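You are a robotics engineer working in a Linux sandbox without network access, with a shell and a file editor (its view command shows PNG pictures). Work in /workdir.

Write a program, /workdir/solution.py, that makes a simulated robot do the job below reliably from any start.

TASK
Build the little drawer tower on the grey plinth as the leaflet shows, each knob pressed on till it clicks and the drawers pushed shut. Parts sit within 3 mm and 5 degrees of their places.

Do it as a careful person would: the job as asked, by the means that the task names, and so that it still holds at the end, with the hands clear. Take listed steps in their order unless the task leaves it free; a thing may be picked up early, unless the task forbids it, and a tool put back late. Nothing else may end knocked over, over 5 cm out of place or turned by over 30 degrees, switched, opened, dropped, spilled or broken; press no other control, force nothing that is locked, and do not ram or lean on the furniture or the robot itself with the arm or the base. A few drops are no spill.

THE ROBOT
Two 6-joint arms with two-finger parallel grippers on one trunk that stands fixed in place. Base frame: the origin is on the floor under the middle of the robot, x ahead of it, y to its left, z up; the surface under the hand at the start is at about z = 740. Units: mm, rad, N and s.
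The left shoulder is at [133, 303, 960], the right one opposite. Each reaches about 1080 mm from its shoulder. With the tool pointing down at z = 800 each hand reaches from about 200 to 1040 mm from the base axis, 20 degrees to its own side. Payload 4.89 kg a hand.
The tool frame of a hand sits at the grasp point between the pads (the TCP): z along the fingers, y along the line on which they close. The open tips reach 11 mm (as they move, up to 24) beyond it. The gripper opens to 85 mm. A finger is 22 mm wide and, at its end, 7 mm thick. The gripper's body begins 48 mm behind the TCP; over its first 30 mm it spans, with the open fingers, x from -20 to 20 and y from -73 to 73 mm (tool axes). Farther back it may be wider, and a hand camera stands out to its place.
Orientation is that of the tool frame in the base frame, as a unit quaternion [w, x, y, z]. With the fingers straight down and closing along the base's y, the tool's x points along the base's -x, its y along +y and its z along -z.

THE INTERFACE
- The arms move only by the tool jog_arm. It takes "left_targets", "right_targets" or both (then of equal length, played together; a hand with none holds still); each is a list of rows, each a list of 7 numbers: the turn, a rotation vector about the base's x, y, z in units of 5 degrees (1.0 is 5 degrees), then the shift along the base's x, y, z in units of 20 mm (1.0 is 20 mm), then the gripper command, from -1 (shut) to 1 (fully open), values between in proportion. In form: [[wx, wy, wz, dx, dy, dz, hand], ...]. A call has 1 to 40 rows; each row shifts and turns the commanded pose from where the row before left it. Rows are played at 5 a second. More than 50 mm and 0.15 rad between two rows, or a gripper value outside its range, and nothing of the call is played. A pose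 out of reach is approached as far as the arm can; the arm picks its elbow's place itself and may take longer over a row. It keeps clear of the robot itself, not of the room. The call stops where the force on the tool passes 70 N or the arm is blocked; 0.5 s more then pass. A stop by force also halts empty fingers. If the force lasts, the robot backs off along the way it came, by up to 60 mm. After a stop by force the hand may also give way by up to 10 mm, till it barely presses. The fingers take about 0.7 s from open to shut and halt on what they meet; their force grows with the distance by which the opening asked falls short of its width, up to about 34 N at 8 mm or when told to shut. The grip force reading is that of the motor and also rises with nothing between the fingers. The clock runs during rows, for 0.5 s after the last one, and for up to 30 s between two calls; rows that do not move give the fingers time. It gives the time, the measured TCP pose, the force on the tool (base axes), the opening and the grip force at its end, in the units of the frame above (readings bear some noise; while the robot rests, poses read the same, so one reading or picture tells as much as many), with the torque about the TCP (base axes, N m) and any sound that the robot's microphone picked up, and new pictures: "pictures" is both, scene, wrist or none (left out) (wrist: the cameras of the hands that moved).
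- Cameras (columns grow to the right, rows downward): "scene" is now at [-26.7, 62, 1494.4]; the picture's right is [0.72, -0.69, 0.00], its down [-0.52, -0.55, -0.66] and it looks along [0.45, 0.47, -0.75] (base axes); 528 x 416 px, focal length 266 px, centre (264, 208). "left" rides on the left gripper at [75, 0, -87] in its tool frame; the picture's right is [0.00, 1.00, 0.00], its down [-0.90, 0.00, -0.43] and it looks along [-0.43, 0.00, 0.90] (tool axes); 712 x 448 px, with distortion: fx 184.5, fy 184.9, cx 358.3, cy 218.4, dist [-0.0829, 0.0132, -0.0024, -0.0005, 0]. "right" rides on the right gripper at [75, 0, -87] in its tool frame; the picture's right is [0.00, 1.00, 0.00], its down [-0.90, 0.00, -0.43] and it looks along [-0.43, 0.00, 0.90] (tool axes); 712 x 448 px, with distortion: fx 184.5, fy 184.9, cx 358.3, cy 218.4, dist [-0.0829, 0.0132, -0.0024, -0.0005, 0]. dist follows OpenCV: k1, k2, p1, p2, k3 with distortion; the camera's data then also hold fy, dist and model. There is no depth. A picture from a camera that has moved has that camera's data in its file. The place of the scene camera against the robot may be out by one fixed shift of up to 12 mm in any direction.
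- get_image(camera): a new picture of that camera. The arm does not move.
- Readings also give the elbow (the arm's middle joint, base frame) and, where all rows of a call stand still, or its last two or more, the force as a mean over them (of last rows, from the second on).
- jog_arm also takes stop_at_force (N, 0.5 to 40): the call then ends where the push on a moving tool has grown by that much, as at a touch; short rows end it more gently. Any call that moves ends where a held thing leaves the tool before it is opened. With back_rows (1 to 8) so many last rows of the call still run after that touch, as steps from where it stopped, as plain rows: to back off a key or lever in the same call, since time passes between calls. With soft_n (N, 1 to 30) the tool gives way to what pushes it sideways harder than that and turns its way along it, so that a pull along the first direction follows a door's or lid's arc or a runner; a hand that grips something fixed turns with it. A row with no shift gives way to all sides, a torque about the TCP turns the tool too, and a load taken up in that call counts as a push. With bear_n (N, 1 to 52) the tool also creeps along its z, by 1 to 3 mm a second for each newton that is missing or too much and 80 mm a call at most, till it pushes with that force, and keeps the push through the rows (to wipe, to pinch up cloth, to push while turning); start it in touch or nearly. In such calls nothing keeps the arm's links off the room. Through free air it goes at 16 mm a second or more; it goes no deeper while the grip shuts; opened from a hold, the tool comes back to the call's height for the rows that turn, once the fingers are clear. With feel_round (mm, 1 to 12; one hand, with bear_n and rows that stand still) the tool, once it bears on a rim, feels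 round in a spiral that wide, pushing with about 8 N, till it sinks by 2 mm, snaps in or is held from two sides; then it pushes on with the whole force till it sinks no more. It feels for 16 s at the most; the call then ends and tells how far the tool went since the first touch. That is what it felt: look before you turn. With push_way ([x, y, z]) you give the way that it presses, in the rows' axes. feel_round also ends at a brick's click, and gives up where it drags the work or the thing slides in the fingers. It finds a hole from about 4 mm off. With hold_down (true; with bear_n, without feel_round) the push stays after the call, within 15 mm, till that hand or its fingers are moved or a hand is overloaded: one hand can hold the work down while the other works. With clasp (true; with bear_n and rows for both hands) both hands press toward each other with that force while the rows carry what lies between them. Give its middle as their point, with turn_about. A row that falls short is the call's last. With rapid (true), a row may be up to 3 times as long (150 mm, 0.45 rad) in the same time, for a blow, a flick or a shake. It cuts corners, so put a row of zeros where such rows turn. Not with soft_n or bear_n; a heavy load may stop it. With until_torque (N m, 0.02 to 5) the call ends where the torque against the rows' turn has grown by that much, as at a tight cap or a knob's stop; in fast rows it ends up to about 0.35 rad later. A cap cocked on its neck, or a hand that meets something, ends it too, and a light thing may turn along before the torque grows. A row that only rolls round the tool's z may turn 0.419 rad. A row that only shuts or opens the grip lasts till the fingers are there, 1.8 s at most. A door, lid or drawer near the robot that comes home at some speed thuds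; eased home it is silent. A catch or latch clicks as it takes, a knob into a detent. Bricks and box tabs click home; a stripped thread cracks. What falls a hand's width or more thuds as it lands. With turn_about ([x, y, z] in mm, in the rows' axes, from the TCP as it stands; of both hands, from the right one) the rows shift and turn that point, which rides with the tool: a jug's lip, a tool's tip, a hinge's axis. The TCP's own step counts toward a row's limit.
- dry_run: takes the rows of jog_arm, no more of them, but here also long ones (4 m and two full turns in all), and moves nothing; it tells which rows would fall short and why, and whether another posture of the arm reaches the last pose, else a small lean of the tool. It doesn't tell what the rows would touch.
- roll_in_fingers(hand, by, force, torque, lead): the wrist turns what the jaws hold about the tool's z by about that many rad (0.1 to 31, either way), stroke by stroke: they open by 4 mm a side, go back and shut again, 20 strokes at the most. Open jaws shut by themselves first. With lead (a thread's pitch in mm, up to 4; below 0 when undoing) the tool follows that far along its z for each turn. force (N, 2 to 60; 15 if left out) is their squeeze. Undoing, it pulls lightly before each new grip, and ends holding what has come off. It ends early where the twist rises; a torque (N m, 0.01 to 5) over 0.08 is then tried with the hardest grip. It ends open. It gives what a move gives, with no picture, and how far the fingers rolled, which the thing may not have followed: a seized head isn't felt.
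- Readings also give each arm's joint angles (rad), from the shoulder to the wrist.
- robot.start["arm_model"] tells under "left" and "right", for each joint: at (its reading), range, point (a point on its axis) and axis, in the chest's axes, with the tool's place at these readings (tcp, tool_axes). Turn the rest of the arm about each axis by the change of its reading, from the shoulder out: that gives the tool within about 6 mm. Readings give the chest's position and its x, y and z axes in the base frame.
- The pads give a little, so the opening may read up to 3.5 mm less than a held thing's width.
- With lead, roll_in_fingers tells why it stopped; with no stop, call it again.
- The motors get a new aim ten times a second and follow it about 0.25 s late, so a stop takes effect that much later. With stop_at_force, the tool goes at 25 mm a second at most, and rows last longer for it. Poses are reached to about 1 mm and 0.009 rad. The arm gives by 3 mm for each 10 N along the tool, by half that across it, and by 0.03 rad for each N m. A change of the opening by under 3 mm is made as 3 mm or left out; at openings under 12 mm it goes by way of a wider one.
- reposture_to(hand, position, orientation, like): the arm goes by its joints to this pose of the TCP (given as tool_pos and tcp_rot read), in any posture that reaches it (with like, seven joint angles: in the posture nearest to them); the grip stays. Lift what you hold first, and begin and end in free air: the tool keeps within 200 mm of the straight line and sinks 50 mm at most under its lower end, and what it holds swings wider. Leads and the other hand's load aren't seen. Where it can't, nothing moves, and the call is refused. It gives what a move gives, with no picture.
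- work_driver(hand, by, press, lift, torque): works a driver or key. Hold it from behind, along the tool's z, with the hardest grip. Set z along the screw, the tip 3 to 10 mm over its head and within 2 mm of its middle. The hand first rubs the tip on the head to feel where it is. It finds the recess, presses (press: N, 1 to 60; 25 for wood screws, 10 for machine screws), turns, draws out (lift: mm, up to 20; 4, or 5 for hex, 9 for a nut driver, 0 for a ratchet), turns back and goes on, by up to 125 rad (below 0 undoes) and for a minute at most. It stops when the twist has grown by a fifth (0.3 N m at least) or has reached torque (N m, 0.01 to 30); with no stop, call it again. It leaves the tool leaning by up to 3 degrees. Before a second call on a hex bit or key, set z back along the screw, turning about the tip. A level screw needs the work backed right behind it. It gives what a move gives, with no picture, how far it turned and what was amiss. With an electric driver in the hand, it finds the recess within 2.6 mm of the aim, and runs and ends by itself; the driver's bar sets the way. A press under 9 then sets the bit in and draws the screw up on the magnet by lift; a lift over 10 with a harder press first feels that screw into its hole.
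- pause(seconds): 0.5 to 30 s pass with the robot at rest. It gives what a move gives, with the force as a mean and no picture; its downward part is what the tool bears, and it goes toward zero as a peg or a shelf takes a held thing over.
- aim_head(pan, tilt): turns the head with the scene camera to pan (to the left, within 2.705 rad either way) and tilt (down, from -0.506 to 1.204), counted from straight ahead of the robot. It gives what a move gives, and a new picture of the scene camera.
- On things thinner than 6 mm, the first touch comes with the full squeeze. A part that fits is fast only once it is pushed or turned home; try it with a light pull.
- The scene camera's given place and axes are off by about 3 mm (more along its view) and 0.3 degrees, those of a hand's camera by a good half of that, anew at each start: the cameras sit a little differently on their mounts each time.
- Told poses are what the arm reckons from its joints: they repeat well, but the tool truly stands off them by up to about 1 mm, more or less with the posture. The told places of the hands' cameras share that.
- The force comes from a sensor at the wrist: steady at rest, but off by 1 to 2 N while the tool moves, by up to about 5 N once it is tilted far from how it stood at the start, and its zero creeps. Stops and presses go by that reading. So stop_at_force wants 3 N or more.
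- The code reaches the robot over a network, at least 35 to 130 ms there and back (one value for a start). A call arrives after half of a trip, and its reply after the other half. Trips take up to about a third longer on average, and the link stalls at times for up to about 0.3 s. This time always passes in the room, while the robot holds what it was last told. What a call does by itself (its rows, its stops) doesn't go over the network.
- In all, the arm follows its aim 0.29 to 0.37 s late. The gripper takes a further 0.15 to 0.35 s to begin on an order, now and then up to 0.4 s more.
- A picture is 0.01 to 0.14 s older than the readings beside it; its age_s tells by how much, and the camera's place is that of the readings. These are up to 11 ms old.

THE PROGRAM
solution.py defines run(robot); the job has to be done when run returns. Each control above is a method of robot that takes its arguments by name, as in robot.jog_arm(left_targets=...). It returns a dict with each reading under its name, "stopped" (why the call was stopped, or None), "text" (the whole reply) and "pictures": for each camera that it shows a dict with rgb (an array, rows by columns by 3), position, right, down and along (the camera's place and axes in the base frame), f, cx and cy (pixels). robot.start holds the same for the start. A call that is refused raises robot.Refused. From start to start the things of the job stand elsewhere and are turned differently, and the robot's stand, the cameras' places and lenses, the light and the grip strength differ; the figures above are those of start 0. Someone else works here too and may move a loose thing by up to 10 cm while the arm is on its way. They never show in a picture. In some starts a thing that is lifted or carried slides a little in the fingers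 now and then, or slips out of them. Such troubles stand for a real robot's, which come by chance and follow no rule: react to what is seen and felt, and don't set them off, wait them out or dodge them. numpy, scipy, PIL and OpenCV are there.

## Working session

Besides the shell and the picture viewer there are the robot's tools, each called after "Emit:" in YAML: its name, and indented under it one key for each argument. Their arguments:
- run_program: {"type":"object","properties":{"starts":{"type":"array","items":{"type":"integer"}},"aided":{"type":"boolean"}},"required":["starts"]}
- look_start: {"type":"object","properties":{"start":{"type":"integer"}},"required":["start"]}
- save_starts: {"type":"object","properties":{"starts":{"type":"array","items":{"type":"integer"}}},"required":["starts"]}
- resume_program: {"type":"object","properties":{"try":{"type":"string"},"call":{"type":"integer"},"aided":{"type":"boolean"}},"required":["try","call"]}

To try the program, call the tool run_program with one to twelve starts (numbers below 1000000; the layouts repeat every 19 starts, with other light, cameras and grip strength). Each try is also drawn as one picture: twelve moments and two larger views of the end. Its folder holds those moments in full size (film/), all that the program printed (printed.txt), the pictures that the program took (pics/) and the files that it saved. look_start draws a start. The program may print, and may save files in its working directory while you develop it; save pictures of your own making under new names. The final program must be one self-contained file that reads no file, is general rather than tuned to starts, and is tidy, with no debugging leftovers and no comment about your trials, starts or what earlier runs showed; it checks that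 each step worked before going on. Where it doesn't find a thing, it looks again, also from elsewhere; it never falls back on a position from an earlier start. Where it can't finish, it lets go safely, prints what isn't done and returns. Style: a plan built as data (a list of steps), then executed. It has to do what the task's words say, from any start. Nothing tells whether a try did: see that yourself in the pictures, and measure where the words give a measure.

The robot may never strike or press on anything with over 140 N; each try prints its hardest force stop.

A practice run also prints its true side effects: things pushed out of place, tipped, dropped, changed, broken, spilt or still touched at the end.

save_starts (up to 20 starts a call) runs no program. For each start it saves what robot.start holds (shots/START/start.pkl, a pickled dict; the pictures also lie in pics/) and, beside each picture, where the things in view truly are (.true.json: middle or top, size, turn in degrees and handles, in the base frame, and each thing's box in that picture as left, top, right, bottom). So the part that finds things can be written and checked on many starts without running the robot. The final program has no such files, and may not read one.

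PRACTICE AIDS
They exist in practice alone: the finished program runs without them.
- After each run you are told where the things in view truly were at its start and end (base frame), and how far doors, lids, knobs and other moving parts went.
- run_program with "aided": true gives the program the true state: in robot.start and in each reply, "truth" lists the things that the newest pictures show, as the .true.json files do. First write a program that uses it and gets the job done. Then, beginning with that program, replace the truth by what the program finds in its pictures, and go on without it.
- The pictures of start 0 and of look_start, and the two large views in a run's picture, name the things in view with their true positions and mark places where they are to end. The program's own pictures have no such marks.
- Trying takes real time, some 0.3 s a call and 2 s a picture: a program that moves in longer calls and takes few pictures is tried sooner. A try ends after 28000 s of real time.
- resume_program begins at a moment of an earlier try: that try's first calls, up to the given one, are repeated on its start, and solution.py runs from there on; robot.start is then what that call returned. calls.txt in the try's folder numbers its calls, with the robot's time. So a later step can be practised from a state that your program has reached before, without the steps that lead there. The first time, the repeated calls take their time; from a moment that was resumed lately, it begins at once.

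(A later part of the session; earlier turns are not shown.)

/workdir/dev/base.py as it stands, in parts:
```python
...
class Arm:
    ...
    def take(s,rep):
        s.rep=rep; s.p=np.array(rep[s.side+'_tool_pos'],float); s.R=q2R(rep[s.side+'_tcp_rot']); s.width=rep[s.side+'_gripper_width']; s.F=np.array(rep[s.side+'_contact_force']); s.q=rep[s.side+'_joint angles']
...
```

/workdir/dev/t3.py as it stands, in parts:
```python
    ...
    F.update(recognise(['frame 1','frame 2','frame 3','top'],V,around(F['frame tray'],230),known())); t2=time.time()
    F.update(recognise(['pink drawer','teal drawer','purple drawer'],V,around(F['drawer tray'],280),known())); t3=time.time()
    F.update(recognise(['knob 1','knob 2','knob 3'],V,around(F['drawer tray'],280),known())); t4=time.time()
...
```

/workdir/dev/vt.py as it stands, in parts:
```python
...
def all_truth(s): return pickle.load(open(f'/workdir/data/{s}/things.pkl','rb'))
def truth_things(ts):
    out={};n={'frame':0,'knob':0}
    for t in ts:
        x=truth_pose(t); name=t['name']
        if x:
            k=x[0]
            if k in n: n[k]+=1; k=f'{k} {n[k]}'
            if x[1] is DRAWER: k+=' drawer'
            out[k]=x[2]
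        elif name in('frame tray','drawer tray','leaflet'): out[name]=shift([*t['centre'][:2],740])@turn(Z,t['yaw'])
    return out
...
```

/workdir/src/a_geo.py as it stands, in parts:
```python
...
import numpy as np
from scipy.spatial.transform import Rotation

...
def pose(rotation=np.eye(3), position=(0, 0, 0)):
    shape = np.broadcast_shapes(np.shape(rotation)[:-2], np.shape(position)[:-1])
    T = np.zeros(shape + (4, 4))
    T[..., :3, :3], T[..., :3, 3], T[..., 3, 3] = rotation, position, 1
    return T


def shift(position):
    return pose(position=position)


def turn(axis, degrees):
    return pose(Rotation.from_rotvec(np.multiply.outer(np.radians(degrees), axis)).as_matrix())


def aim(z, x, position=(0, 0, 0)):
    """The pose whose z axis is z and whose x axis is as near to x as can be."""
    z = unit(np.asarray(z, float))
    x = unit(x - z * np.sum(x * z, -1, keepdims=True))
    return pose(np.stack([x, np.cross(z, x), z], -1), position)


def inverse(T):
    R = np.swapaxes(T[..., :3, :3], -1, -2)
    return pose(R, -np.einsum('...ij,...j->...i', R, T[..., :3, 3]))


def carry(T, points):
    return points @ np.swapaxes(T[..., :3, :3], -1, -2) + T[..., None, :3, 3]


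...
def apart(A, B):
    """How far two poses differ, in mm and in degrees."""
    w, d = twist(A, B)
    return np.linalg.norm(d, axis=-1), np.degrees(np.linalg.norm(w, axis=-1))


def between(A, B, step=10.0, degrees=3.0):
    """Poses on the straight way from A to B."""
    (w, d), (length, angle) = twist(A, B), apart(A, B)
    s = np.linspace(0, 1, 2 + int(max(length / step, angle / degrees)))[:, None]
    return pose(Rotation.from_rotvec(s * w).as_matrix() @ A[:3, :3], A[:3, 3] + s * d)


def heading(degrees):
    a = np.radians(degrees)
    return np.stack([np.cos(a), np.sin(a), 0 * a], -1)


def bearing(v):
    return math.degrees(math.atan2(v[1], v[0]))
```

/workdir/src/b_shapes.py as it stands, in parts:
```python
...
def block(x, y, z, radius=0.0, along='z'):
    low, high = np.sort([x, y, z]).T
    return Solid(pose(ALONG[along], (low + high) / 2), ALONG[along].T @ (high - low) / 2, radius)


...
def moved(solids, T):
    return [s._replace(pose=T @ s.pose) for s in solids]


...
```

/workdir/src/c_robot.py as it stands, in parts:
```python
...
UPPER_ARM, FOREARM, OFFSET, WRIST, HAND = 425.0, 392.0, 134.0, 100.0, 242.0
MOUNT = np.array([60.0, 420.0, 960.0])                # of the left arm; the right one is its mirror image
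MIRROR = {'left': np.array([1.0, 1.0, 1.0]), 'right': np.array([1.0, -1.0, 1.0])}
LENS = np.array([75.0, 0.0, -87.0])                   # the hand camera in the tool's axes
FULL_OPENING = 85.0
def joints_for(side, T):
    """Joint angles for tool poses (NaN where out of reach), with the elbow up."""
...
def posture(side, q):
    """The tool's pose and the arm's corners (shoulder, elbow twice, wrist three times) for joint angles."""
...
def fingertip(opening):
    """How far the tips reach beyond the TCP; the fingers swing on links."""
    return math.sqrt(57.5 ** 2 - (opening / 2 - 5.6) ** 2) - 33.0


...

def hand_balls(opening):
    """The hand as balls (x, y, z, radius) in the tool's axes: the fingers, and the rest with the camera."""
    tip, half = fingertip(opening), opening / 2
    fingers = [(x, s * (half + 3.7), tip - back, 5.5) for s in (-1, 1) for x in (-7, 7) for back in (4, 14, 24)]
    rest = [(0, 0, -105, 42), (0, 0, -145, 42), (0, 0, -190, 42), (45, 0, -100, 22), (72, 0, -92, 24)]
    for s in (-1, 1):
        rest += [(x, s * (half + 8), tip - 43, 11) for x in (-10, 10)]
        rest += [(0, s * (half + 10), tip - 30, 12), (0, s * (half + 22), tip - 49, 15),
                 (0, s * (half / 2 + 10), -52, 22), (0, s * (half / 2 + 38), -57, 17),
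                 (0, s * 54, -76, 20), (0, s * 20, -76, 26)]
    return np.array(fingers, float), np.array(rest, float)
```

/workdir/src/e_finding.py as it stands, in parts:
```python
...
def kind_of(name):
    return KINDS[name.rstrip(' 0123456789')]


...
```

```bash
cd /workdir; export OMP_NUM_THREADS=1 OPENBLAS_NUM_THREADS=1
python - <<'E'
s=open('src/a_geo.py').read()
s=s.replace("from scipy.spatial.transform import Rotation","from scipy.sparse.csgraph import dijkstra\nfrom scipy.spatial import Delaunay\nfrom scipy.spatial.transform import Rotation")
open('src/a_geo.py','w').write(s)
s=open('src/c_robot.py').read()
s=s.replace("def hand_balls(opening):","@functools.lru_cache(64)\ndef hand_balls(opening):")
open('src/c_robot.py','w').write(s)
E
cat > src/f_room.py <<'E'


# ---------------------------------------------------------------- room to move

LOWEST = np.array([-2.2, -0.55, 0.2, -1.05, 0.55, -3.0])          # joint angles that keep the arm off itself
HIGHEST = np.array([2.2, 1.5, 2.72, 4.6, 2.5, 3.0])
LEVERS = np.array([650.0, 650.0, 500.0, 300.0, 270.0, 130.0])     # about how far a joint moves the hand for each rad
LINKS = [(0, 1, 62, 3), (1, 2, 70, 2), (2, 3, 50, 7), (3, 4, 58, 3), (4, 5, 58, 3)]     # corners, radius, balls
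AMPLE, SAFE = 40.0, 14.0                                          # room that counts as plenty; room kept on the way


def capsule(a, b, radius):
    length = np.linalg.norm(b - a)
    return Solid(aim(b - a + 1e-6, np.array([0.6, 0.5, 0.4]), (a + b) / 2), radius + length / 2 * Z, radius)


def arm_solids(side, q, opening):
    T, corners = posture(side, q)
    hand = [capsule(*carry(T, np.array(ends, float)), radius) for ends, radius in (
        ([(0, 0, -HAND), (0, 0, -100)], 45), ([(0, 0, -95), LENS], 28), ([(0, -45, -65), (0, 45, -65)], 28),
        *(([(0, s * (opening / 2 + 15), -35), (0, s * (opening / 2 + 4), 12)], 18) for s in (-1, 1)))]
    return hand + [capsule(corners[i], corners[j], radius + 10) for i, j, radius, _ in LINKS]


@functools.cache
def walls_of(shape):
    """The shape as plain solids."""
    if not shape.hollow:
        return shape.solids
    outer, inner = ([s.pose[:3, 3] - s.half, s.pose[:3, 3] + s.half] for s in (shape.solids[0], shape.hollow))
    walls = [block(*[(outer[end][k], inner[end][k]) if k == axis else (outer[0][k], outer[1][k]) for k in range(3)])
             for axis in range(3) for end in (0, 1) if abs(outer[end][axis] - inner[end][axis]) > 0.5]
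    return walls + shape.solids[1:]


@functools.cache
def skin(shape):
    """Points all over the box around the shape."""
    grid = np.array(list(itertools.product(*(np.linspace(-1, 1, 2 + int(h / 12)) for h in shape.half))))
    return shape.middle + shape.half * grid[np.abs(grid).max(1) > 0.99]


class Obstacles:
    def __init__(self, solids):
        poses, half, self.rounding = (np.array(column, np.float32) for column in zip(*solids))
        self.axes, self.centres = poses[:, :3, :3], poses[:, :3, 3]
        self.span = np.einsum('mij,mj->mi', np.abs(self.axes), half)
        self.core = np.maximum(half - self.rounding[:, None], 0)

    def gaps(self, points, radii=0.0):
        """The room between each ball and the nearest obstacle, at most AMPLE."""
        flat = points.reshape(-1, 3).astype(np.float32)
        radii = np.broadcast_to(np.float32(radii), points.shape[:-1]).ravel()
        i, j = np.nonzero(flat[:, 2, None] - radii[:, None] < self.centres[:, 2] + self.span[:, 2] + AMPLE)
        for k in range(3):
            near = np.abs(flat[i, k] - self.centres[j, k]) < self.span[j, k] + radii[i] + AMPLE
            i, j = i[near], j[near]
        beyond = np.abs(np.einsum('ni,nij->nj', flat[i] - self.centres[j], self.axes[j])) - self.core[j]
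        distance = np.linalg.norm(np.maximum(beyond, 0), axis=1) + np.minimum(beyond.max(1), 0)
        gaps = np.full(len(flat), AMPLE, np.float32)
        np.minimum.at(gaps, i, distance - self.rounding[j] - radii[i])
        return gaps.reshape(points.shape[:-1])


def ease(side, q):
    """How far postures are from the joints' limits and from touching the arm itself, roughly in rad."""
    T, corners = posture(side, np.nan_to_num(q))
    hand = carry(T, np.array([(0, 0, 0), (0, 0, -100), LENS]))

    def distance(a, b):
        a, along = a[..., None, :], (b - a)[..., None, :]
        s = np.clip(np.sum((hand - a) * along, -1) / np.sum(along ** 2, -1), 0, 1)
        return np.linalg.norm(hand - a - s[..., None] * along, axis=-1)

    base = MOUNT * MIRROR[side]
    own = np.concatenate([distance(corners[..., 0, :], corners[..., 1, :]) - (220, 160, 160),
                          distance(base - 250 * Z, base + 60 * Z) - (260, 200, 200),
                          distance(corners[..., 2, :], corners[..., 3, :]) - (150, 135, 120)], -1)
    limits = np.concatenate([q - LOWEST, HIGHEST - q, 3.3 - q[..., 1:2] - q[..., 2:3], own / 100], -1)
    return np.nan_to_num(limits.min(-1), nan=-1.0)


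def room(side, q, opening, obstacles):
    """The least room around the fingers, and around the rest of the hand and the arm."""
    T, corners = posture(side, q)
    fingers, rest = hand_balls(opening)
    arm = [corners[..., i, :] * (1 - s) + corners[..., j, :] * s
           for i, j, _, count in LINKS for s in np.arange(1, count + 1) / count]
    points = np.concatenate([carry(T, fingers[:, :3]), carry(T, rest[:, :3]), np.stack(arm, -2)], -2)
    radii = np.concatenate([fingers[:, 3], rest[:, 3] + 1, [r + 10 for *_, r, count in LINKS for _ in range(count)]])
    gaps = obstacles.gaps(points, radii)
    return gaps[..., :len(fingers)].min(-1), gaps[..., len(fingers):].min(-1)


def strain(side, paths, opening, obstacles):
    """A cost for each short path of tool poses: low with room and easy joints, infinite where it cannot be gone."""
    q = joints_for(side, paths)
    slack = ease(side, q).min(-1)
    good = (slack > 0) & (np.abs(np.diff(q, axis=-2)).max((-1, -2), initial=0) < 1.2)
    cost = np.full(good.shape, np.inf)
    if good.any():
        fingers, rest = (gap.min(-1) for gap in room(side, q[good], opening, obstacles))
        cost[good] = np.where((fingers > -1) & (rest > 0), np.exp(-np.abs(rest) / 6) + np.exp(-slack[good] / 0.12), np.inf)
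    return cost


def route(side, start, end, opening, obstacles, load=None):
    """Postures to pass between two postures, or None. load: points of what the hand holds, in the tool's axes."""
    def gap(q):
        least = np.minimum(*room(side, q, opening, obstacles))
        if load is not None:
            least = np.minimum(least, obstacles.gaps(carry(posture(side, q)[0], load)).min(-1))
        return least

    def length(a, b):
        return np.linalg.norm((a - b) * LEVERS, axis=-1)

    ends = np.array([start, end])
    gaps, slack = gap(ends), min(ease(side, ends).min(), 0.02) - 0.02

    def free(q):
        needed = np.minimum(np.min(gaps - 1.5 + 0.08 * length(q[:, None], ends), 1), SAFE)
        return (gap(q) >= needed) & (ease(side, q) >= slack)

    def passable(a, b):
        return free(np.linspace(a, b, 3 + int(length(a, b) / 22))).all()

    if passable(start, end):
        return [start, end]
    rng = np.random.default_rng(0)
    for count, spread in ((80, 60.0), (300, 160.0)):
        share = np.clip(rng.uniform(-0.4, 1.4, (count, 1)), 0, 1)
        q = start + share * (end - start) + rng.normal(size=(count, 6)) * spread * rng.random((count, 1)) / LEVERS
        q = joints_for(side, shift(rng.uniform(0, 150 + spread, (count, 1)) * Z) @ posture(side, q)[0])
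        q = q[np.isfinite(q).all(1)]
        nodes = np.vstack([ends, q[free(q)]])
        lengths, known = length(nodes[:, None], nodes) + 80, set()
        for _ in range(count * 3):
            before = dijkstra(lengths, indices=1, return_predecessors=True)[1]
            path = [0]
            while path[-1] not in (1, -9999):
                path.append(before[path[-1]])
            if path[-1] != 1:
                break
            for i, j in set(zip(path, path[1:])) - known:
                if not passable(nodes[i], nodes[j]):
                    lengths[i, j] = lengths[j, i] = np.inf
                    break
                known.add((i, j))
            else:
                return list(nodes[path])
    return None
E
cat > src/g_plan.py <<'E'


# ---------------------------------------------------------------- grips and strokes

Grips = namedtuple('Grips', 'poses costs opening')    # tool poses in a part's axes
Way = namedtuple('Way', 'cost side grip origin goal')  # the part's pose as it is taken and as it is left
Step = namedtuple('Step', 'action part level')

SIDES, OTHER = ('left', 'right'), {'left': 'right', 'right': 'left'}
BACK, LIFT = shift([(0, 0, -70), (0, 0, -35), (0, 0, 0)]), shift(70 * Z)
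PAD, PINCH, KNOB_OPENING = 11.0, 24.0, 36.0           # half a finger's width; openings to come and go with
SHUT, PROUD = -55.7, 57.0                             # y of a shut drawer's front; how far it stands out when let go


def rim_grips(shape, offsets, depths):
    """Pinches on the walls of an open box that keep clear of its other walls."""
    poses, costs = [], []
    for wall in walls_of(shape)[:4]:
        normal, along = (X, Y) if wall.half[0] < 2 else (Y, X)
        for offset, depth, tilt, flip in itertools.product(offsets, depths, (0, 15, 30, 40, 50, 58), (-1, 1)):
            for sign in (-1, 1)[tilt == 0:] if wall.half[2] > 2 else ():
                sin, cos = sign * math.sin(math.radians(tilt)), math.cos(math.radians(tilt))
                tip = wall.pose[:3, 3] + offset * along + (wall.half[2] - depth + PAD * abs(sin)) * Z
                poses.append(aim(along * sin - Z * cos, flip * along, tip) @ shift(-fingertip(0) * Z))
                costs.append(0.3 * (tilt / 45) ** 2 + 0.3 * (offset / 35) ** 2 + (depths[0] - depth) / 25)
    balls = np.vstack(hand_balls(PINCH))
    clear = Obstacles(walls_of(shape)).gaps(carry(np.array(poses)[:, None] @ BACK, balls[:, :3]), balls[:, 3])
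    clear = clear.min((1, 2)) > 0
    return Grips(np.array(poses)[clear], np.array(costs)[clear], PINCH)


def pointing(angle, flip, corner, opening):
    """The tool at an angle to the z axis, the foremost corner of its fingertips at the given place."""
    T = turn(Y, -angle) @ aim(-Z, flip * X)
    return shift(corner - carry(T, np.array([[-flip * PAD * (angle > 0), 0, fingertip(opening)]]))[0]) @ T


def pointings(angles, corners, opening, costs):
    choices = list(itertools.product(angles, (1, -1), corners))
    return Grips(np.array([pointing(angle, flip, corner(angle), opening) for angle, flip, corner in choices]),
                 np.array([costs(*choice[:2]) + 0.4 * corners.index(choice[2]) for choice in choices]), opening)


GRIPS = {
    FRAME: rim_grips(FRAME, (0, -25, 25), (24,)),
    TOP: rim_grips(TOP, (0, -30, 30), (11.5,)),
    DRAWER: rim_grips(DRAWER, (-11, 20), (25, 18)),
    KNOB: pointings((45, 30, 60), [lambda a, d=d: np.array([d + 10 * math.tan(math.radians(a - 45)), 0, 2.5])
                                   for d in (0, -4.5)], 21.0, lambda a, flip: 0.3 * (a != 45) + 1.0 * (flip < 0)
                    )._replace(opening=KNOB_OPENING),
}
PUSHES = pointings((45, 30, 55), [lambda a: np.zeros(3)], PINCH, lambda a, flip: 0.1 * (a != 45))
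HOLDS = pointings((0, 20, 40, 55), [lambda a, d=d: np.array([d, 0, 13.0]) for d in (0, -20)], 0.0,
                  lambda a, flip: (a / 55) ** 2)
STROKES = {                                           # a part's way to its seat, in the seat's axes
    FRAME: shift([30 * Z, 0 * Z]),
    TOP: shift([30 * Z, 0 * Z]),
    DRAWER: shift([(0, -DRAWER_LENGTH - 18, 1.3), (0, -90, 1.3), (0, -PROUD, 1.3)]),
    KNOB: shift([30 * Z, 0 * Z]),
}


def seat(shape, level):
    """Where a part belongs, in the tower's axes."""
    floor = PLINTH_HEIGHT + STOREY * level
    if shape is KNOB:
        return aim(-Y, -Z, (0, SHUT, floor + FLOOR + DRAWER_HEIGHT / 2))
    return shift((0, SHUT, floor + FLOOR) if shape is DRAWER else (0, 0, floor))


def alike(name, T):
    """All the poses that are the same as T for this thing."""
    return T @ turn(Z, np.arange(0, 360, kind_of(name).period or 22.5))


def fitting(side, frames, stroke, grips, obstacles, which=slice(None), after=np.eye(4)):
    """For each grip, the cost of its best use along the stroke and back out, and the frame that gives it."""
    tools = frames[:, None, None] @ stroke @ grips.poses[which, None]
    paths = np.concatenate([after @ tools, tools[:, :, -1:] @ BACK[::-1]], 2)
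    costs = strain(side, paths, grips.opening, obstacles)
    return costs.min(0), frames[costs.argmin(0)]


# ---------------------------------------------------------------- what is known of the desk

class World:
    """The poses of the loose things, and the tower with the parts that are built into it."""

    def __init__(self):
        self.loose, self.built, self.tower = {}, {}, np.eye(4)
        self.bounds = [block((-600, 2000), (-1500, 1800), (0, DESK_HEIGHT)), rod(-60, 0, (700, 1650), 130)]
        self.parked = {}

    def copy(self):
        other = World()
        other.__dict__.update(self.__dict__, loose=dict(self.loose), built=dict(self.built))
        return other

    def things(self, without=()):
        poses = {**self.loose, **{name: self.tower @ T for name, T in self.built.items()}}
        return [(kind_of(name).shape, T) for name, T in poses.items() if name not in without]

    def solids(self, without=()):
        solids = [s for shape, T in self.things(without) for s in moved(walls_of(shape), T)]
        if 'leaflet' in self.loose:
            solids += moved([block((-210, 210), (50, 100), (0, 260))], self.loose['leaflet'])
        return solids + self.bounds

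    def obstacles(self, side, without=(), other=None):
        """What one arm must keep clear of; other: the other arm as solids, if it is not parked."""
        parked = arm_solids(OTHER[side], self.parked[OTHER[side]], FULL_OPENING) if other is None else []
        return Obstacles(self.solids(without) + parked + (other or []))

    def footprint(self, names):
        return np.vstack([carry(self.loose[name], kind_of(name).shape.corners) for name in names])

    def fence(self):
        """Bounds the room on the sides away from the robot, a little beyond the outermost things, and parks the arms."""
        axes = self.loose['frame tray'][:3, :3]
        trays, spread = self.footprint(['frame tray', 'drawer tray']), self.footprint(self.loose)
        for quarter in range(4):
            T = pose(axes) @ turn(Z, 90 * quarter)
            edge, bases = (spread @ T[:3, 0]).max(), max(MOUNT * MIRROR[side] @ T[:3, 0] for side in SIDES)
            wall = max((trays @ T[:3, 0]).max() + 190, edge + 20, bases + 340)
            if edge > bases:
                self.bounds += moved([block((edge + 15, 3000), (-3000, 3000), (0, DESK_HEIGHT + 115)),
                                      block((wall, 3000), (-3000, 3000), (0, 3000))], T)
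        for side in SIDES:
            out = heading(np.arange(70, -30, -10)) * MIRROR[side]
            T = aim(-Z + 0 * out, -out, MOUNT * MIRROR[side] + 400 * out + 180 * Z)
            costs = strain(side, T[:, None], FULL_OPENING, Obstacles(self.solids())) + 0.05 * np.arange(len(T))
            self.parked[side] = joints_for(side, T[costs.argmin()])

    def on_desk(self, points):
        names = [name for name in ('frame tray', 'drawer tray', 'leaflet')]
        return Delaunay(self.footprint(names)[:, :2]).find_simplex(points[..., :2]) >= 0

    def build(self, name, level):
        self.loose.pop(name, None)
        self.built[name] = seat(kind_of(name).shape, level)

    def picks(self, name, side, which=slice(None)):
        """For each grip, the cost of taking up a loose part with it, and the pose of the part to go by."""
        grips = GRIPS[kind_of(name).shape]
        costs, origins = fitting(side, alike(name, self.loose[name]), np.eye(4)[None], grips,
                                 self.obstacles(side, [name]), which, LIFT)
        return costs + grips.costs[which], origins

    def ways(self, name, goals, stroke, sides=SIDES, shortlist=None):
        """Ways to bring a loose part along the stroke to one of the goals, best first."""
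        shape, ways = kind_of(name).shape, []
        grips = GRIPS[shape]
        around = Obstacles(self.solids([name, *self.built]))
        goals = goals[around.gaps(carry(goals[:, None] @ stroke, skin(shape))).min((1, 2)) > -1]
        for side in sides if len(goals) else ():
            which = np.arange(len(grips.poses)) if shortlist is None else shortlist[side]
            if len(which):
                costs, ends = fitting(side, goals, stroke, grips, self.obstacles(side, [name]), which)
                which, ends, costs = (a[np.isfinite(costs)] for a in (which, ends, costs))
            if len(which):
                more, origins = self.picks(name, side, which)
                ways += [Way(*row) for row in zip(costs + more, [side] * len(which), grips.poses[which], origins, ends)]
        return sorted((way for way in ways if way.cost < np.inf), key=lambda way: way.cost)

    def ways_home(self, name, level, shortlist=None):
        shape = kind_of(name).shape
        goals = alike(name, self.tower @ seat(shape, level))
        if shape is KNOB:
            goals = goals[goals[:, 2, 0] < -0.3]
        return self.ways(name, goals, STROKES[shape], shortlist=shortlist)

    def nudge(self, side, frame, distance, grips, without=(), other=None):
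        """The best way for an empty hand to come along the frame's z: its cost and the tool's last pose."""
        costs, frames = fitting(side, frame @ turn(Z, np.arange(0, 360, 22.5)), shift([distance * Z, 0 * Z]), grips,
                                self.obstacles(side, without, other))
        best = np.argmin(costs + grips.costs)
        return (costs + grips.costs)[best], frames[best] @ grips.poses[best]

    def push(self, side, name, level):
        return self.nudge(side, self.tower @ seat(KNOB, level), PROUD + 15, PUSHES, [name])

    def hold(self, way):
        """How the other hand best holds the tower down while a knob is pressed on this way."""
        q = joints_for(way.side, way.goal @ shift([60 * Z, 0 * Z]) @ way.grip)
        presser = [s for each in q if np.isfinite(each).all() for s in arm_solids(way.side, each, KNOB_OPENING)]
        return self.nudge(OTHER[way.side], self.tower @ seat(TOP, 3), 30, HOLDS, other=presser)

    def with_hold(self, ways):
        """The best of the ways to press a knob, counting the hold that goes with it."""
        tried = [way for side in SIDES for way in [w for w in ways if w.side == side][:2]]
        return sorted((way._replace(cost=way.cost + self.hold(way)[0]) for way in tried), key=lambda way: way.cost)

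    def first_ways(self, name, site, shortlist=None):
        """Ways to set the first frame on the plinth and, holding it, to slide the plinth to the site."""
        goals = alike('plinth', self.tower)
        start = goals[apart(goals, site)[1].argmin()]
        slide = between(start, site, 20, 12)
        if Obstacles(self.solids([name, 'plinth'])).gaps(carry(slide, skin(PLINTH) + 8 * Z)).min() < 5:
            return []
        stroke = inverse(seat(FRAME, 0)) @ inverse(start) @ slide @ seat(FRAME, 0)
        return self.ways(name, (start @ seat(FRAME, 0))[None], np.vstack([STROKES[FRAME], stroke]), shortlist=shortlist)


# ---------------------------------------------------------------- the plan

DRAWER_LEVELS = {'pink drawer': 0, 'teal drawer': 1, 'purple drawer': 2}      # as the leaflet shows them


def make_plan(world):
    """The job as a list of steps in the leaflet's order; of like parts, those come first that are easiest to take."""
    world, plan = world.copy(), []

    def in_turn(names):
        names = list(names)
        while names:
            name = min(names, key=lambda n: min(world.picks(n, side)[0].min() for side in SIDES))
            names.remove(name)
            yield name
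            del world.loose[name]

    plan += [Step('stack', name, level) for level, name in enumerate(in_turn(f'frame {n}' for n in (1, 2, 3)))]
    plan += [Step('stack', 'top', 3)]
    for name in in_turn(DRAWER_LEVELS):
        plan += [Step('slide in', name, DRAWER_LEVELS[name]), Step('push shut', name, DRAWER_LEVELS[name])]
    return plan + [Step('press on', f'knob {level + 1}', level) for level in range(3)]


def choose_site(world, plan):
    """The pose for the tower at which all steps go best, as near as may be to where the plinth lies."""
    stages, stage = [], world.copy()
    for step in plan:
        if step.part in stage.loose or step.action == 'push shut':
            picks = {side: stage.picks(step.part, side)[0] for side in SIDES if step.part in stage.loose}
            shortlist = {side: np.argsort(c)[:min(np.isfinite(c).sum(), 40)] for side, c in picks.items()}
            stages.append((step, stage.copy(), shortlist))
        stage.build(step.part, step.level)

    def cost_of(site, step, stage, shortlist):
        stage = stage.copy()
        if step is plan[0]:
            ways = stage.first_ways(step.part, site, shortlist)
        else:
            stage.tower = site
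            if step.action == 'push shut':
                return min(stage.push(side, step.part, step.level)[0] for side in SIDES)
            ways = stage.ways_home(step.part, step.level, shortlist)
        if step.action == 'press on' and step.level == 2:
            ways = stage.with_hold(ways)
        return ways[0].cost if ways else np.inf

    offsets = np.array(list(itertools.product(np.arange(-240, 241, 40), np.arange(-240, 241, 40), [0])))
    sites = (shift(offsets)[:, None] @ world.tower @ turn(Z, np.arange(0, 360, 12.0))).reshape(-1, 4, 4)
    corners = carry(sites, skin(PLINTH) + 8 * Z)
    free = world.on_desk(corners).all(1) & (Obstacles(world.solids(['plinth'])).gaps(corners).min(1) > 5)
    sites = sites[free]
    mm, degrees = apart(sites, world.tower)
    degrees = np.minimum(degrees, 180 - degrees)
    moving = mm / 100 + degrees / 60 + 0.5 * (mm + degrees > 1) + 1.5 * ((mm > 45) | (degrees > 27))
    best, least = None, np.inf
    for site, total in sorted(zip(sites, moving), key=lambda pair: pair[1]):
        for k, entry in enumerate(stages):
            total += cost_of(site, *entry)
            if total >= least:
                if total == np.inf:
                    stages.insert(0, stages.pop(k))
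                    FAILS[entry[0][:2]] = FAILS.get(entry[0][:2], 0) + 1  #DBG
                break
        else:
            best, least = site, total
    DBG.update(sites=len(sites), least=least, parts=[(e[0].part, round(float(cost_of(best, *e)), 1)) for e in stages] if best is not None else None)  #DBG
    return best
FAILS, DBG = {}, {}  #DBG
E
cat >> dev/vt.py <<'E'
def true_world(s):
    w=World(); w.loose=truth_things(all_truth(s)); w.fence(); w.tower=w.loose.pop('plinth'); w.built['plinth']=np.eye(4); return w
E
cat > dev/t4.py <<'E'
exec(open('/workdir/dev/vt.py').read())
print({k.half.round().tolist().__str__():len(v.poses) for k,v in GRIPS.items()})
for s in eval(sys.argv[1]):
    t0=time.time(); w=true_world(s); plan=make_plan(w)
    st=w.copy(); o=[]
    for p in plan:
        if p.part in st.loose:
            o.append(p.part[:2]+':'+'/'.join(f'{st.picks(p.part,side)[0].min():.1f}' for side in SIDES)); del st.loose[p.part]
    print(s,len(w.loose),' '.join(o),f'{time.time()-t0:.1f}s',flush=True)
E
python dev/t4.py "range(19)"
```

```text
{'[63.0, 59.0, 26.0]': 154, '[64.0, 61.0, 13.0]': 264, '[48.0, 60.0, 20.0]': 284, '[10.0, 10.0, 8.0]': 12}
0 13 fr:0.0/inf fr:0.0/inf fr:0.0/inf to:0.0/inf te:0.3/inf pi:0.1/inf pu:0.1/1.1 kn:0.0/0.1 kn:0.1/0.1 kn:0.0/0.1 1.4s
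1 13 fr:0.0/0.1 fr:0.0/0.1 fr:0.1/0.7 to:0.0/0.7 te:0.3/0.3 pi:0.2/0.2 pu:0.1/0.1 kn:0.1/0.0 kn:0.1/0.1 kn:inf/0.2 1.4s
2 13 fr:0.0/inf fr:0.1/inf fr:0.1/inf to:0.3/inf pi:0.6/0.3 pu:0.3/0.4 te:inf/0.6 kn:0.0/0.0 kn:0.2/0.1 kn:0.1/0.1 1.0s
3 13 fr:0.0/inf fr:0.1/inf fr:0.1/inf to:0.5/inf pi:inf/inf pu:0.6/0.4 te:0.2/0.6 kn:0.1/0.2 kn:0.1/0.1 kn:0.2/0.1 1.1s
4 13 fr:0.0/inf fr:0.0/inf fr:0.0/inf to:0.0/inf te:0.5/inf pi:0.3/inf pu:0.2/inf kn:0.0/0.1 kn:0.0/0.2 kn:0.1/0.1 1.3s
5 13 fr:0.0/inf fr:0.0/inf fr:0.0/inf to:0.0/inf te:0.3/inf pi:0.2/inf pu:0.1/inf kn:0.0/0.1 kn:0.0/0.1 kn:0.1/0.2 1.4s
6 13 fr:0.0/inf fr:0.1/inf fr:0.2/inf to:0.7/inf te:inf/0.3 pi:0.8/0.3 pu:0.5/0.4 kn:0.1/0.1 kn:0.3/0.1 kn:0.1/0.1 0.8s
7 13 fr:0.0/inf fr:0.1/inf fr:0.1/inf to:0.3/inf te:inf/1.2 pi:inf/0.5 pu:0.5/0.3 kn:0.1/0.1 kn:0.1/0.1 kn:0.1/0.0 0.9s
8 13 fr:0.0/0.9 fr:0.1/inf fr:0.2/inf to:0.6/inf te:inf/0.6 pi:inf/0.3 pu:1.5/0.2 kn:0.1/0.0 kn:0.3/0.2 kn:0.1/0.0 0.8s
9 13 fr:0.0/inf fr:0.0/inf fr:0.0/inf to:0.0/inf pi:0.2/inf pu:0.1/0.7 te:0.5/inf kn:0.0/0.1 kn:0.1/0.1 kn:0.1/0.2 0.9s
10 13 fr:0.0/0.9 fr:0.0/inf fr:0.1/inf to:0.3/inf te:inf/0.3 pi:inf/0.3 pu:0.6/0.4 kn:0.1/0.0 kn:0.1/0.0 kn:0.1/0.1 0.8s
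11 13 fr:0.0/1.1 fr:0.1/inf fr:0.2/inf to:0.6/inf te:1.5/1.7 pi:inf/0.3 pu:0.8/0.4 kn:0.1/0.0 kn:0.1/0.1 kn:0.1/0.0 0.8s
12 13 fr:0.0/inf fr:0.1/inf fr:0.1/inf to:0.4/inf te:inf/0.3 pi:inf/0.3 pu:0.5/0.4 kn:0.1/0.1 kn:0.1/0.1 kn:0.1/0.1 0.9s
13 13 fr:0.0/inf fr:0.1/inf fr:0.1/inf to:0.5/inf pi:inf/0.3 pu:0.6/0.3 te:0.2/0.7 kn:0.1/0.0 kn:0.2/0.1 kn:0.2/0.1 1.0s
14 13 fr:0.0/inf fr:0.1/inf fr:0.1/inf to:0.5/inf te:inf/1.0 pi:inf/0.3 pu:0.5/0.4 kn:0.1/0.2 kn:0.2/0.1 kn:0.1/0.1 0.7s
15 13 fr:0.0/0.8 fr:0.1/inf fr:0.2/inf to:0.6/inf te:inf/0.2 pi:inf/0.2 pu:0.6/0.3 kn:0.1/0.0 kn:0.3/0.2 kn:0.6/0.3 0.7s
16 13 fr:0.0/inf fr:0.0/inf fr:0.0/inf to:0.0/inf pi:0.2/inf pu:0.1/0.7 te:0.5/inf kn:0.1/0.2 kn:0.0/0.2 kn:0.1/0.1 0.8s
17 13 fr:0.0/inf fr:0.1/inf fr:0.1/inf to:0.5/inf te:inf/0.3 pi:inf/0.2 pu:0.6/0.3 kn:0.1/0.0 kn:0.2/0.2 kn:0.1/0.1 0.6s
18 13 fr:0.0/inf fr:0.1/inf fr:0.1/inf to:0.5/inf pi:inf/0.3 pu:0.6/0.3 te:inf/1.5 kn:0.1/0.0 kn:0.1/0.2 kn:0.1/0.1 0.6s
```

```bash
cd /workdir; export OMP_NUM_THREADS=1 OPENBLAS_NUM_THREADS=1
python - <<'E'
s=open('src/g_plan.py').read()
s=s.replace("def rim_grips(shape, offsets, depths):","def rim_grips(shape, offsets, depths, tilts=(0, 15, -15, 30, -30, 40, -40, 50, -50, 58, -58), walls=slice(4)):")
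a=s.index("    for wall in walls_of(shape)[:4]:"); b=s.index("    balls = np.vstack(hand_balls(PINCH))")
s=s[:a]+'''    for wall in (w for w in walls_of(shape)[walls] if w.half[2] > 2):
        along = Y if wall.half[0] < 2 else X
        for offset, depth, tilt, flip in itertools.product(offsets, depths, tilts, (-1, 1)):
            cos, sin, _ = heading(tilt)
            tip = wall.pose[:3, 3] + offset * along + (wall.half[2] - depth + PAD * abs(sin)) * Z
            poses.append(aim(along * sin - Z * cos, flip * along, tip) @ shift(-fingertip(0) * Z))
            costs.append(0.3 * (tilt / 45) ** 2 + 0.3 * (offset / 35) ** 2 + (depths[0] - depth) / 25)
'''+s[b:]
s=s.replace("DRAWER: rim_grips(DRAWER, (-11, 20), (25, 18)),","DRAWER: rim_grips(DRAWER, (-11,), (25, 18), (30, 38, 45, 52, 58), slice(2)),")
s=s.replace("clear = clear.min((1, 2)) > 0\n","clear = clear.min((1, 2)) > -0.5\n")
open('src/g_plan.py','w').write(s)
E
cat > dev/t5.py <<'E'
exec(open('/workdir/dev/vt.py').read())
for s in eval(sys.argv[1]):
    t0=time.time(); w=true_world(s); plan=make_plan(w); FAILS.clear()
    site=choose_site(w,plan)
    if site is None: print(s,'NONE',DBG['sites'],FAILS,f'{time.time()-t0:.0f}s',flush=True); continue
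    d,a=apart(site,w.tower)
    print(s,f'{time.time()-t0:.0f}s',DBG['sites'],f"cost {DBG['least']:.1f} move {d:.0f}/{min(a,180-a):.0f} at",site[:2,3].round(),'front',round(bearing(-site[:3,1])),' '.join(f'{n[:2]}{c}' for n,c in DBG['parts']),flush=True)
E
python -c "
exec(open('/workdir/dev/vt.py').read())
g=GRIPS[DRAWER]
for T,c in zip(g.poses,g.costs): print(T[:3,3].round(),round(np.degrees(np.arcsin(T[1,2]))),np.sign(T[1,0]),round(c,2),end=' | ')
"
timeout 550 python dev/t5.py "range(0,19,2)" > /tmp/o0 2>&1 & timeout 550 python dev/t5.py "range(1,19,2)" > /tmp/o1 2>&1; wait; cat /tmp/o0 /tmp/o1 | sort -n
```

```text
[-47.  33.  42.] 30 -1.0 0.16 | [-47.  33.  42.] 30 1.0 0.16 | [-47.  30.  42.] 38 -1.0 0.24 | [-47.  30.  42.] 38 1.0 0.24 | [-47.  33.  49.] 30 -1.0 0.44 | [-47.  33.  49.] 30 1.0 0.44 | [-47.  30.  49.] 38 -1.0 0.52 | [-47.  30.  49.] 38 1.0 0.52 | [-47.  28.  48.] 45 -1.0 0.61 | [-47.  28.  48.] 45 1.0 0.61 | [47. 33. 42.] 30 -1.0 0.16 | [47. 33. 42.] 30 1.0 0.16 | [47. 30. 42.] 38 -1.0 0.24 | [47. 30. 42.] 38 1.0 0.24 | [47. 33. 49.] 30 -1.0 0.44 | [47. 33. 49.] 30 1.0 0.44 | [47. 30. 49.] 38 -1.0 0.52 | [47. 30. 49.] 38 1.0 0.52 | [47. 28. 48.] 45 -1.0 0.61 | [47. 28. 48.] 45 1.0 0.61 | 0 69s 568 cost 3.9 move 40/0 at [540. 546.] front -58 kn0.6 pi0.4 fr0.0 fr0.1 fr0.0 to0.0 te0.5 te0.2 pi0.2 pu0.5 pu0.2 kn0.2 kn0.2
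1 90s 678 cost 3.5 move 0/24 at [533. 166.] front -107 kn0.5 pi0.3 te0.4 te0.3 fr0.0 fr0.0 fr0.1 to0.0 pi0.2 pu0.4 pu0.1 kn0.1 kn0.1
2 NONE 438 {('slide in', 'pink drawer'): 5, ('slide in', 'teal drawer'): 433} 4s
3 NONE 442 {('stack', 'frame 2'): 1, ('slide in', 'pink drawer'): 441} 5s
4 15s 320 cost 4.3 move 0/12 at [479. 545.] front -41 te1.1 pi0.4 pu0.4 fr0.0 fr0.0 fr0.0 to0.0 te0.2 pi0.2 pu0.1 kn0.2 kn0.1 kn0.8
5 57s 352 cost 5.8 move 40/24 at [443. 544.] front 10 kn1.4 te0.7 pi0.6 pu0.7 fr0.1 fr0.1 fr0.0 to0.0 te0.2 pi0.4 pu0.1 kn0.1 kn0.1
6 22s 310 cost 5.3 move 40/24 at [789. 198.] front 162 te0.5 fr0.1 te0.1 fr0.0 fr0.2 to0.7 pi0.8 pi0.2 pu0.6 pu0.1 kn0.2 kn0.3 kn0.4
7 NONE 284 {('slide in', 'pink drawer'): 284} 6s
8 NONE 322 {('stack', 'frame 3'): 1, ('slide in', 'pink drawer'): 321} 5s
9 15s 436 cost 4.4 move 0/12 at [587. 512.] front -120 te1.2 pi0.5 fr0.0 fr0.0 fr0.0 to0.0 pi0.3 pu0.5 pu0.1 te0.2 kn0.3 kn0.2 kn0.4
10 15s 286 cost 3.4 move 0/0 at [799.  64.] front 144 te0.7 te0.1 fr0.0 fr0.1 fr0.2 to0.3 pi0.6 pi0.1 pu0.6 pu0.1 kn0.1 kn0.1 kn0.3
11 NONE 978 {('slide in', 'pink drawer'): 978} 5s
12 22s 782 cost 4.1 move 0/12 at [868.  97.] front -130 te0.4 fr0.2 te0.2 fr0.1 fr0.3 to0.5 pi0.4 pi0.1 pu0.5 pu0.1 kn0.1 kn0.1 kn0.3
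13 18s 474 cost 4.5 move 0/24 at [814.  69.] front 128 pi0.6 fr0.1 fr0.2 fr0.1 to0.5 pi0.1 pu0.6 pu0.1 te0.3 te0.1 kn0.1 kn0.2 kn0.4
14 NONE 292 {('slide in', 'pink drawer'): 292} 5s
15 35s 784 cost 4.5 move 0/0 at [809.  -4.] front 151 te0.5 pi1.1 fr0.2 fr0.1 fr0.1 to0.6 te0.1 pi0.1 pu0.5 pu0.1 kn0.1 kn0.3 kn0.6
16 92s 584 cost 5.6 move 0/24 at [442. 582.] front -81 kn0.5 pi0.5 fr0.0 fr0.0 fr0.0 to0.0 pi0.4 pu0.5 pu0.2 te1.2 te0.2 kn0.5 kn0.4
17 12s 406 cost 3.6 move 0/0 at [790. 111.] front -112 te0.4 fr0.1 te0.7 fr0.0 fr0.2 to0.5 pi0.4 pi0.1 pu0.5 pu0.1 kn0.1 kn0.3 kn0.3
18 NONE 390 {('slide in', 'teal drawer'): 390} 5s
```

```bash
cd /workdir; export OMP_NUM_THREADS=1 OPENBLAS_NUM_THREADS=1; python dev/t4.py "[2,3,7,8,11,14,18]"
cat > dev/t6.py <<'E'
exec(open('/workdir/dev/vt.py').read())
for s,name,gone in [(2,'teal drawer',[]),(18,'teal drawer',[]),(7,'teal drawer',[]),(8,'teal drawer',[]),(14,'teal drawer',[]),(11,'teal drawer',[]),(11,'pink drawer',['teal drawer'])]:
    w=true_world(s)
    for g in gone: del w.loose[g]
    G=GRIPS[DRAWER]; T=w.loose[name]@G.poses
    print(s,name,'leaflet-local',carry(inverse(w.loose['leaflet']),w.loose[name][None,:3,3]).round())
    for side in SIDES:
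        q=joints_for(side,T); e=ease(side,q); f,r=room(side,np.nan_to_num(q),24.,w.obstacles(side,[name]))
        print('  ',side,' '.join(f'{np.degrees(np.arcsin(g[1,2])):.0f}{"u" if g[1,0]>0 else "l"}:{b:.0f}' if a>0 else '-' for g,a,b in zip(G.poses,e,r)))
E
python dev/t6.py
```

```text
{'[63.0, 59.0, 26.0]': 158, '[64.0, 61.0, 13.0]': 264, '[48.0, 60.0, 20.0]': 20, '[10.0, 10.0, 8.0]': 12}
2 13 fr:0.0/inf fr:0.1/inf fr:0.1/inf to:0.3/inf pi:inf/0.3 pu:0.3/0.3 te:inf/inf kn:0.0/0.0 kn:0.2/0.1 kn:0.1/0.1 0.6s
3 13 fr:0.0/inf fr:0.1/inf fr:0.1/inf to:0.5/inf pi:inf/inf pu:inf/0.4 te:0.2/0.9 kn:0.1/0.2 kn:0.1/0.1 kn:0.2/0.1 0.7s
7 13 fr:0.0/inf fr:0.1/inf fr:0.1/inf to:0.3/inf pi:inf/inf pu:inf/0.4 te:inf/inf kn:0.1/0.1 kn:0.1/0.1 kn:0.1/0.0 0.7s
8 13 fr:0.0/0.9 fr:0.1/inf fr:0.2/inf to:0.6/inf pi:inf/inf pu:inf/0.4 te:inf/inf kn:0.1/0.0 kn:0.3/0.2 kn:0.1/0.0 0.6s
11 13 fr:0.0/1.1 fr:0.1/inf fr:0.2/inf to:0.6/inf pi:inf/inf te:0.3/1.0 pu:inf/0.4 kn:0.1/0.0 kn:0.1/0.1 kn:0.1/0.0 0.6s
14 13 fr:0.0/inf fr:0.1/inf fr:0.1/inf to:0.5/inf pi:inf/inf pu:inf/0.4 te:inf/inf kn:0.1/0.2 kn:0.2/0.1 kn:0.1/0.1 0.7s
18 13 fr:0.0/inf fr:0.1/inf fr:0.1/inf to:0.5/inf pi:inf/0.3 pu:inf/0.3 te:inf/inf kn:0.1/0.0 kn:0.1/0.2 kn:0.1/0.1 0.7s
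2 teal drawer leaflet-local [[ 176. -265.  112.]]
   left - - - - - - - - - - - - - - - - - - - -
   right - - - - - - - - - - - - 38l:-9 38u:-9 - - 38l:-15 38u:-15 45l:14 45u:14
18 teal drawer leaflet-local [[ 311. -144.  112.]]
   left - - - - - - - - - - - - - - - - - - - -
   right 30l:-87 30u:-87 38l:-62 38u:-62 30l:-93 30u:-93 38l:-69 38u:-69 45l:-46 45u:-46 30l:-61 30u:-61 38l:-36 38u:-36 30l:-67 30u:-67 38l:-42 38u:-42 45l:-19 45u:-19
7 teal drawer leaflet-local [[  83. -222.  116.]]
   left - - - - - - - - - - - - - - - - - - - -
   right - - - - - - - - - - 30l:-76 30u:-76 38l:-52 38u:-52 30l:-82 30u:-82 38l:-58 38u:-58 45l:-35 45u:-35
8 teal drawer leaflet-local [[ 180. -233.  116.]]
   left - - - - - - - - - - - - - - - - - - - -
   right 30l:-57 30u:-57 38l:-25 38u:-25 30l:-63 30u:-63 38l:-31 38u:-31 45l:-1 45u:-1 30l:-67 30u:-67 38l:-37 38u:-37 30l:-61 30u:-61 38l:-43 38u:-43 45l:-14 45u:-14
14 teal drawer leaflet-local [[ 341. -221.  116.]]
   left - - - - - - - - - - - - - - - - - - - -
   right - - - - - - - - - - - - - - - - - - - -
11 teal drawer leaflet-local [[ 176. -330.  116.]]
   left - 30u:-16 38l:-11 38u:-11 30l:-16 30u:-16 38l:-13 38u:-13 45l:-5 45u:-5 30l:-23 30u:-23 38l:-20 38u:-20 30l:-22 30u:-22 38l:-21 38u:-21 45l:-14 45u:-14
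   right - - 38l:-11 38u:-11 - - 38l:-13 38u:-13 45l:-5 45u:-5 - - 38l:-20 38u:-20 - - 38l:-21 38u:-21 45l:-14 45u:-14
11 pink drawer leaflet-local [[ 144. -460.  116.]]
   left - - - - - - - - - - - - - - - - - - - -
   right 30l:40 30u:31 38l:40 38u:40 30l:40 30u:32 38l:40 38u:40 45l:40 45u:40 30l:40 30u:31 38l:40 38u:40 30l:40 30u:32 38l:40 38u:40 45l:40 45u:40
```

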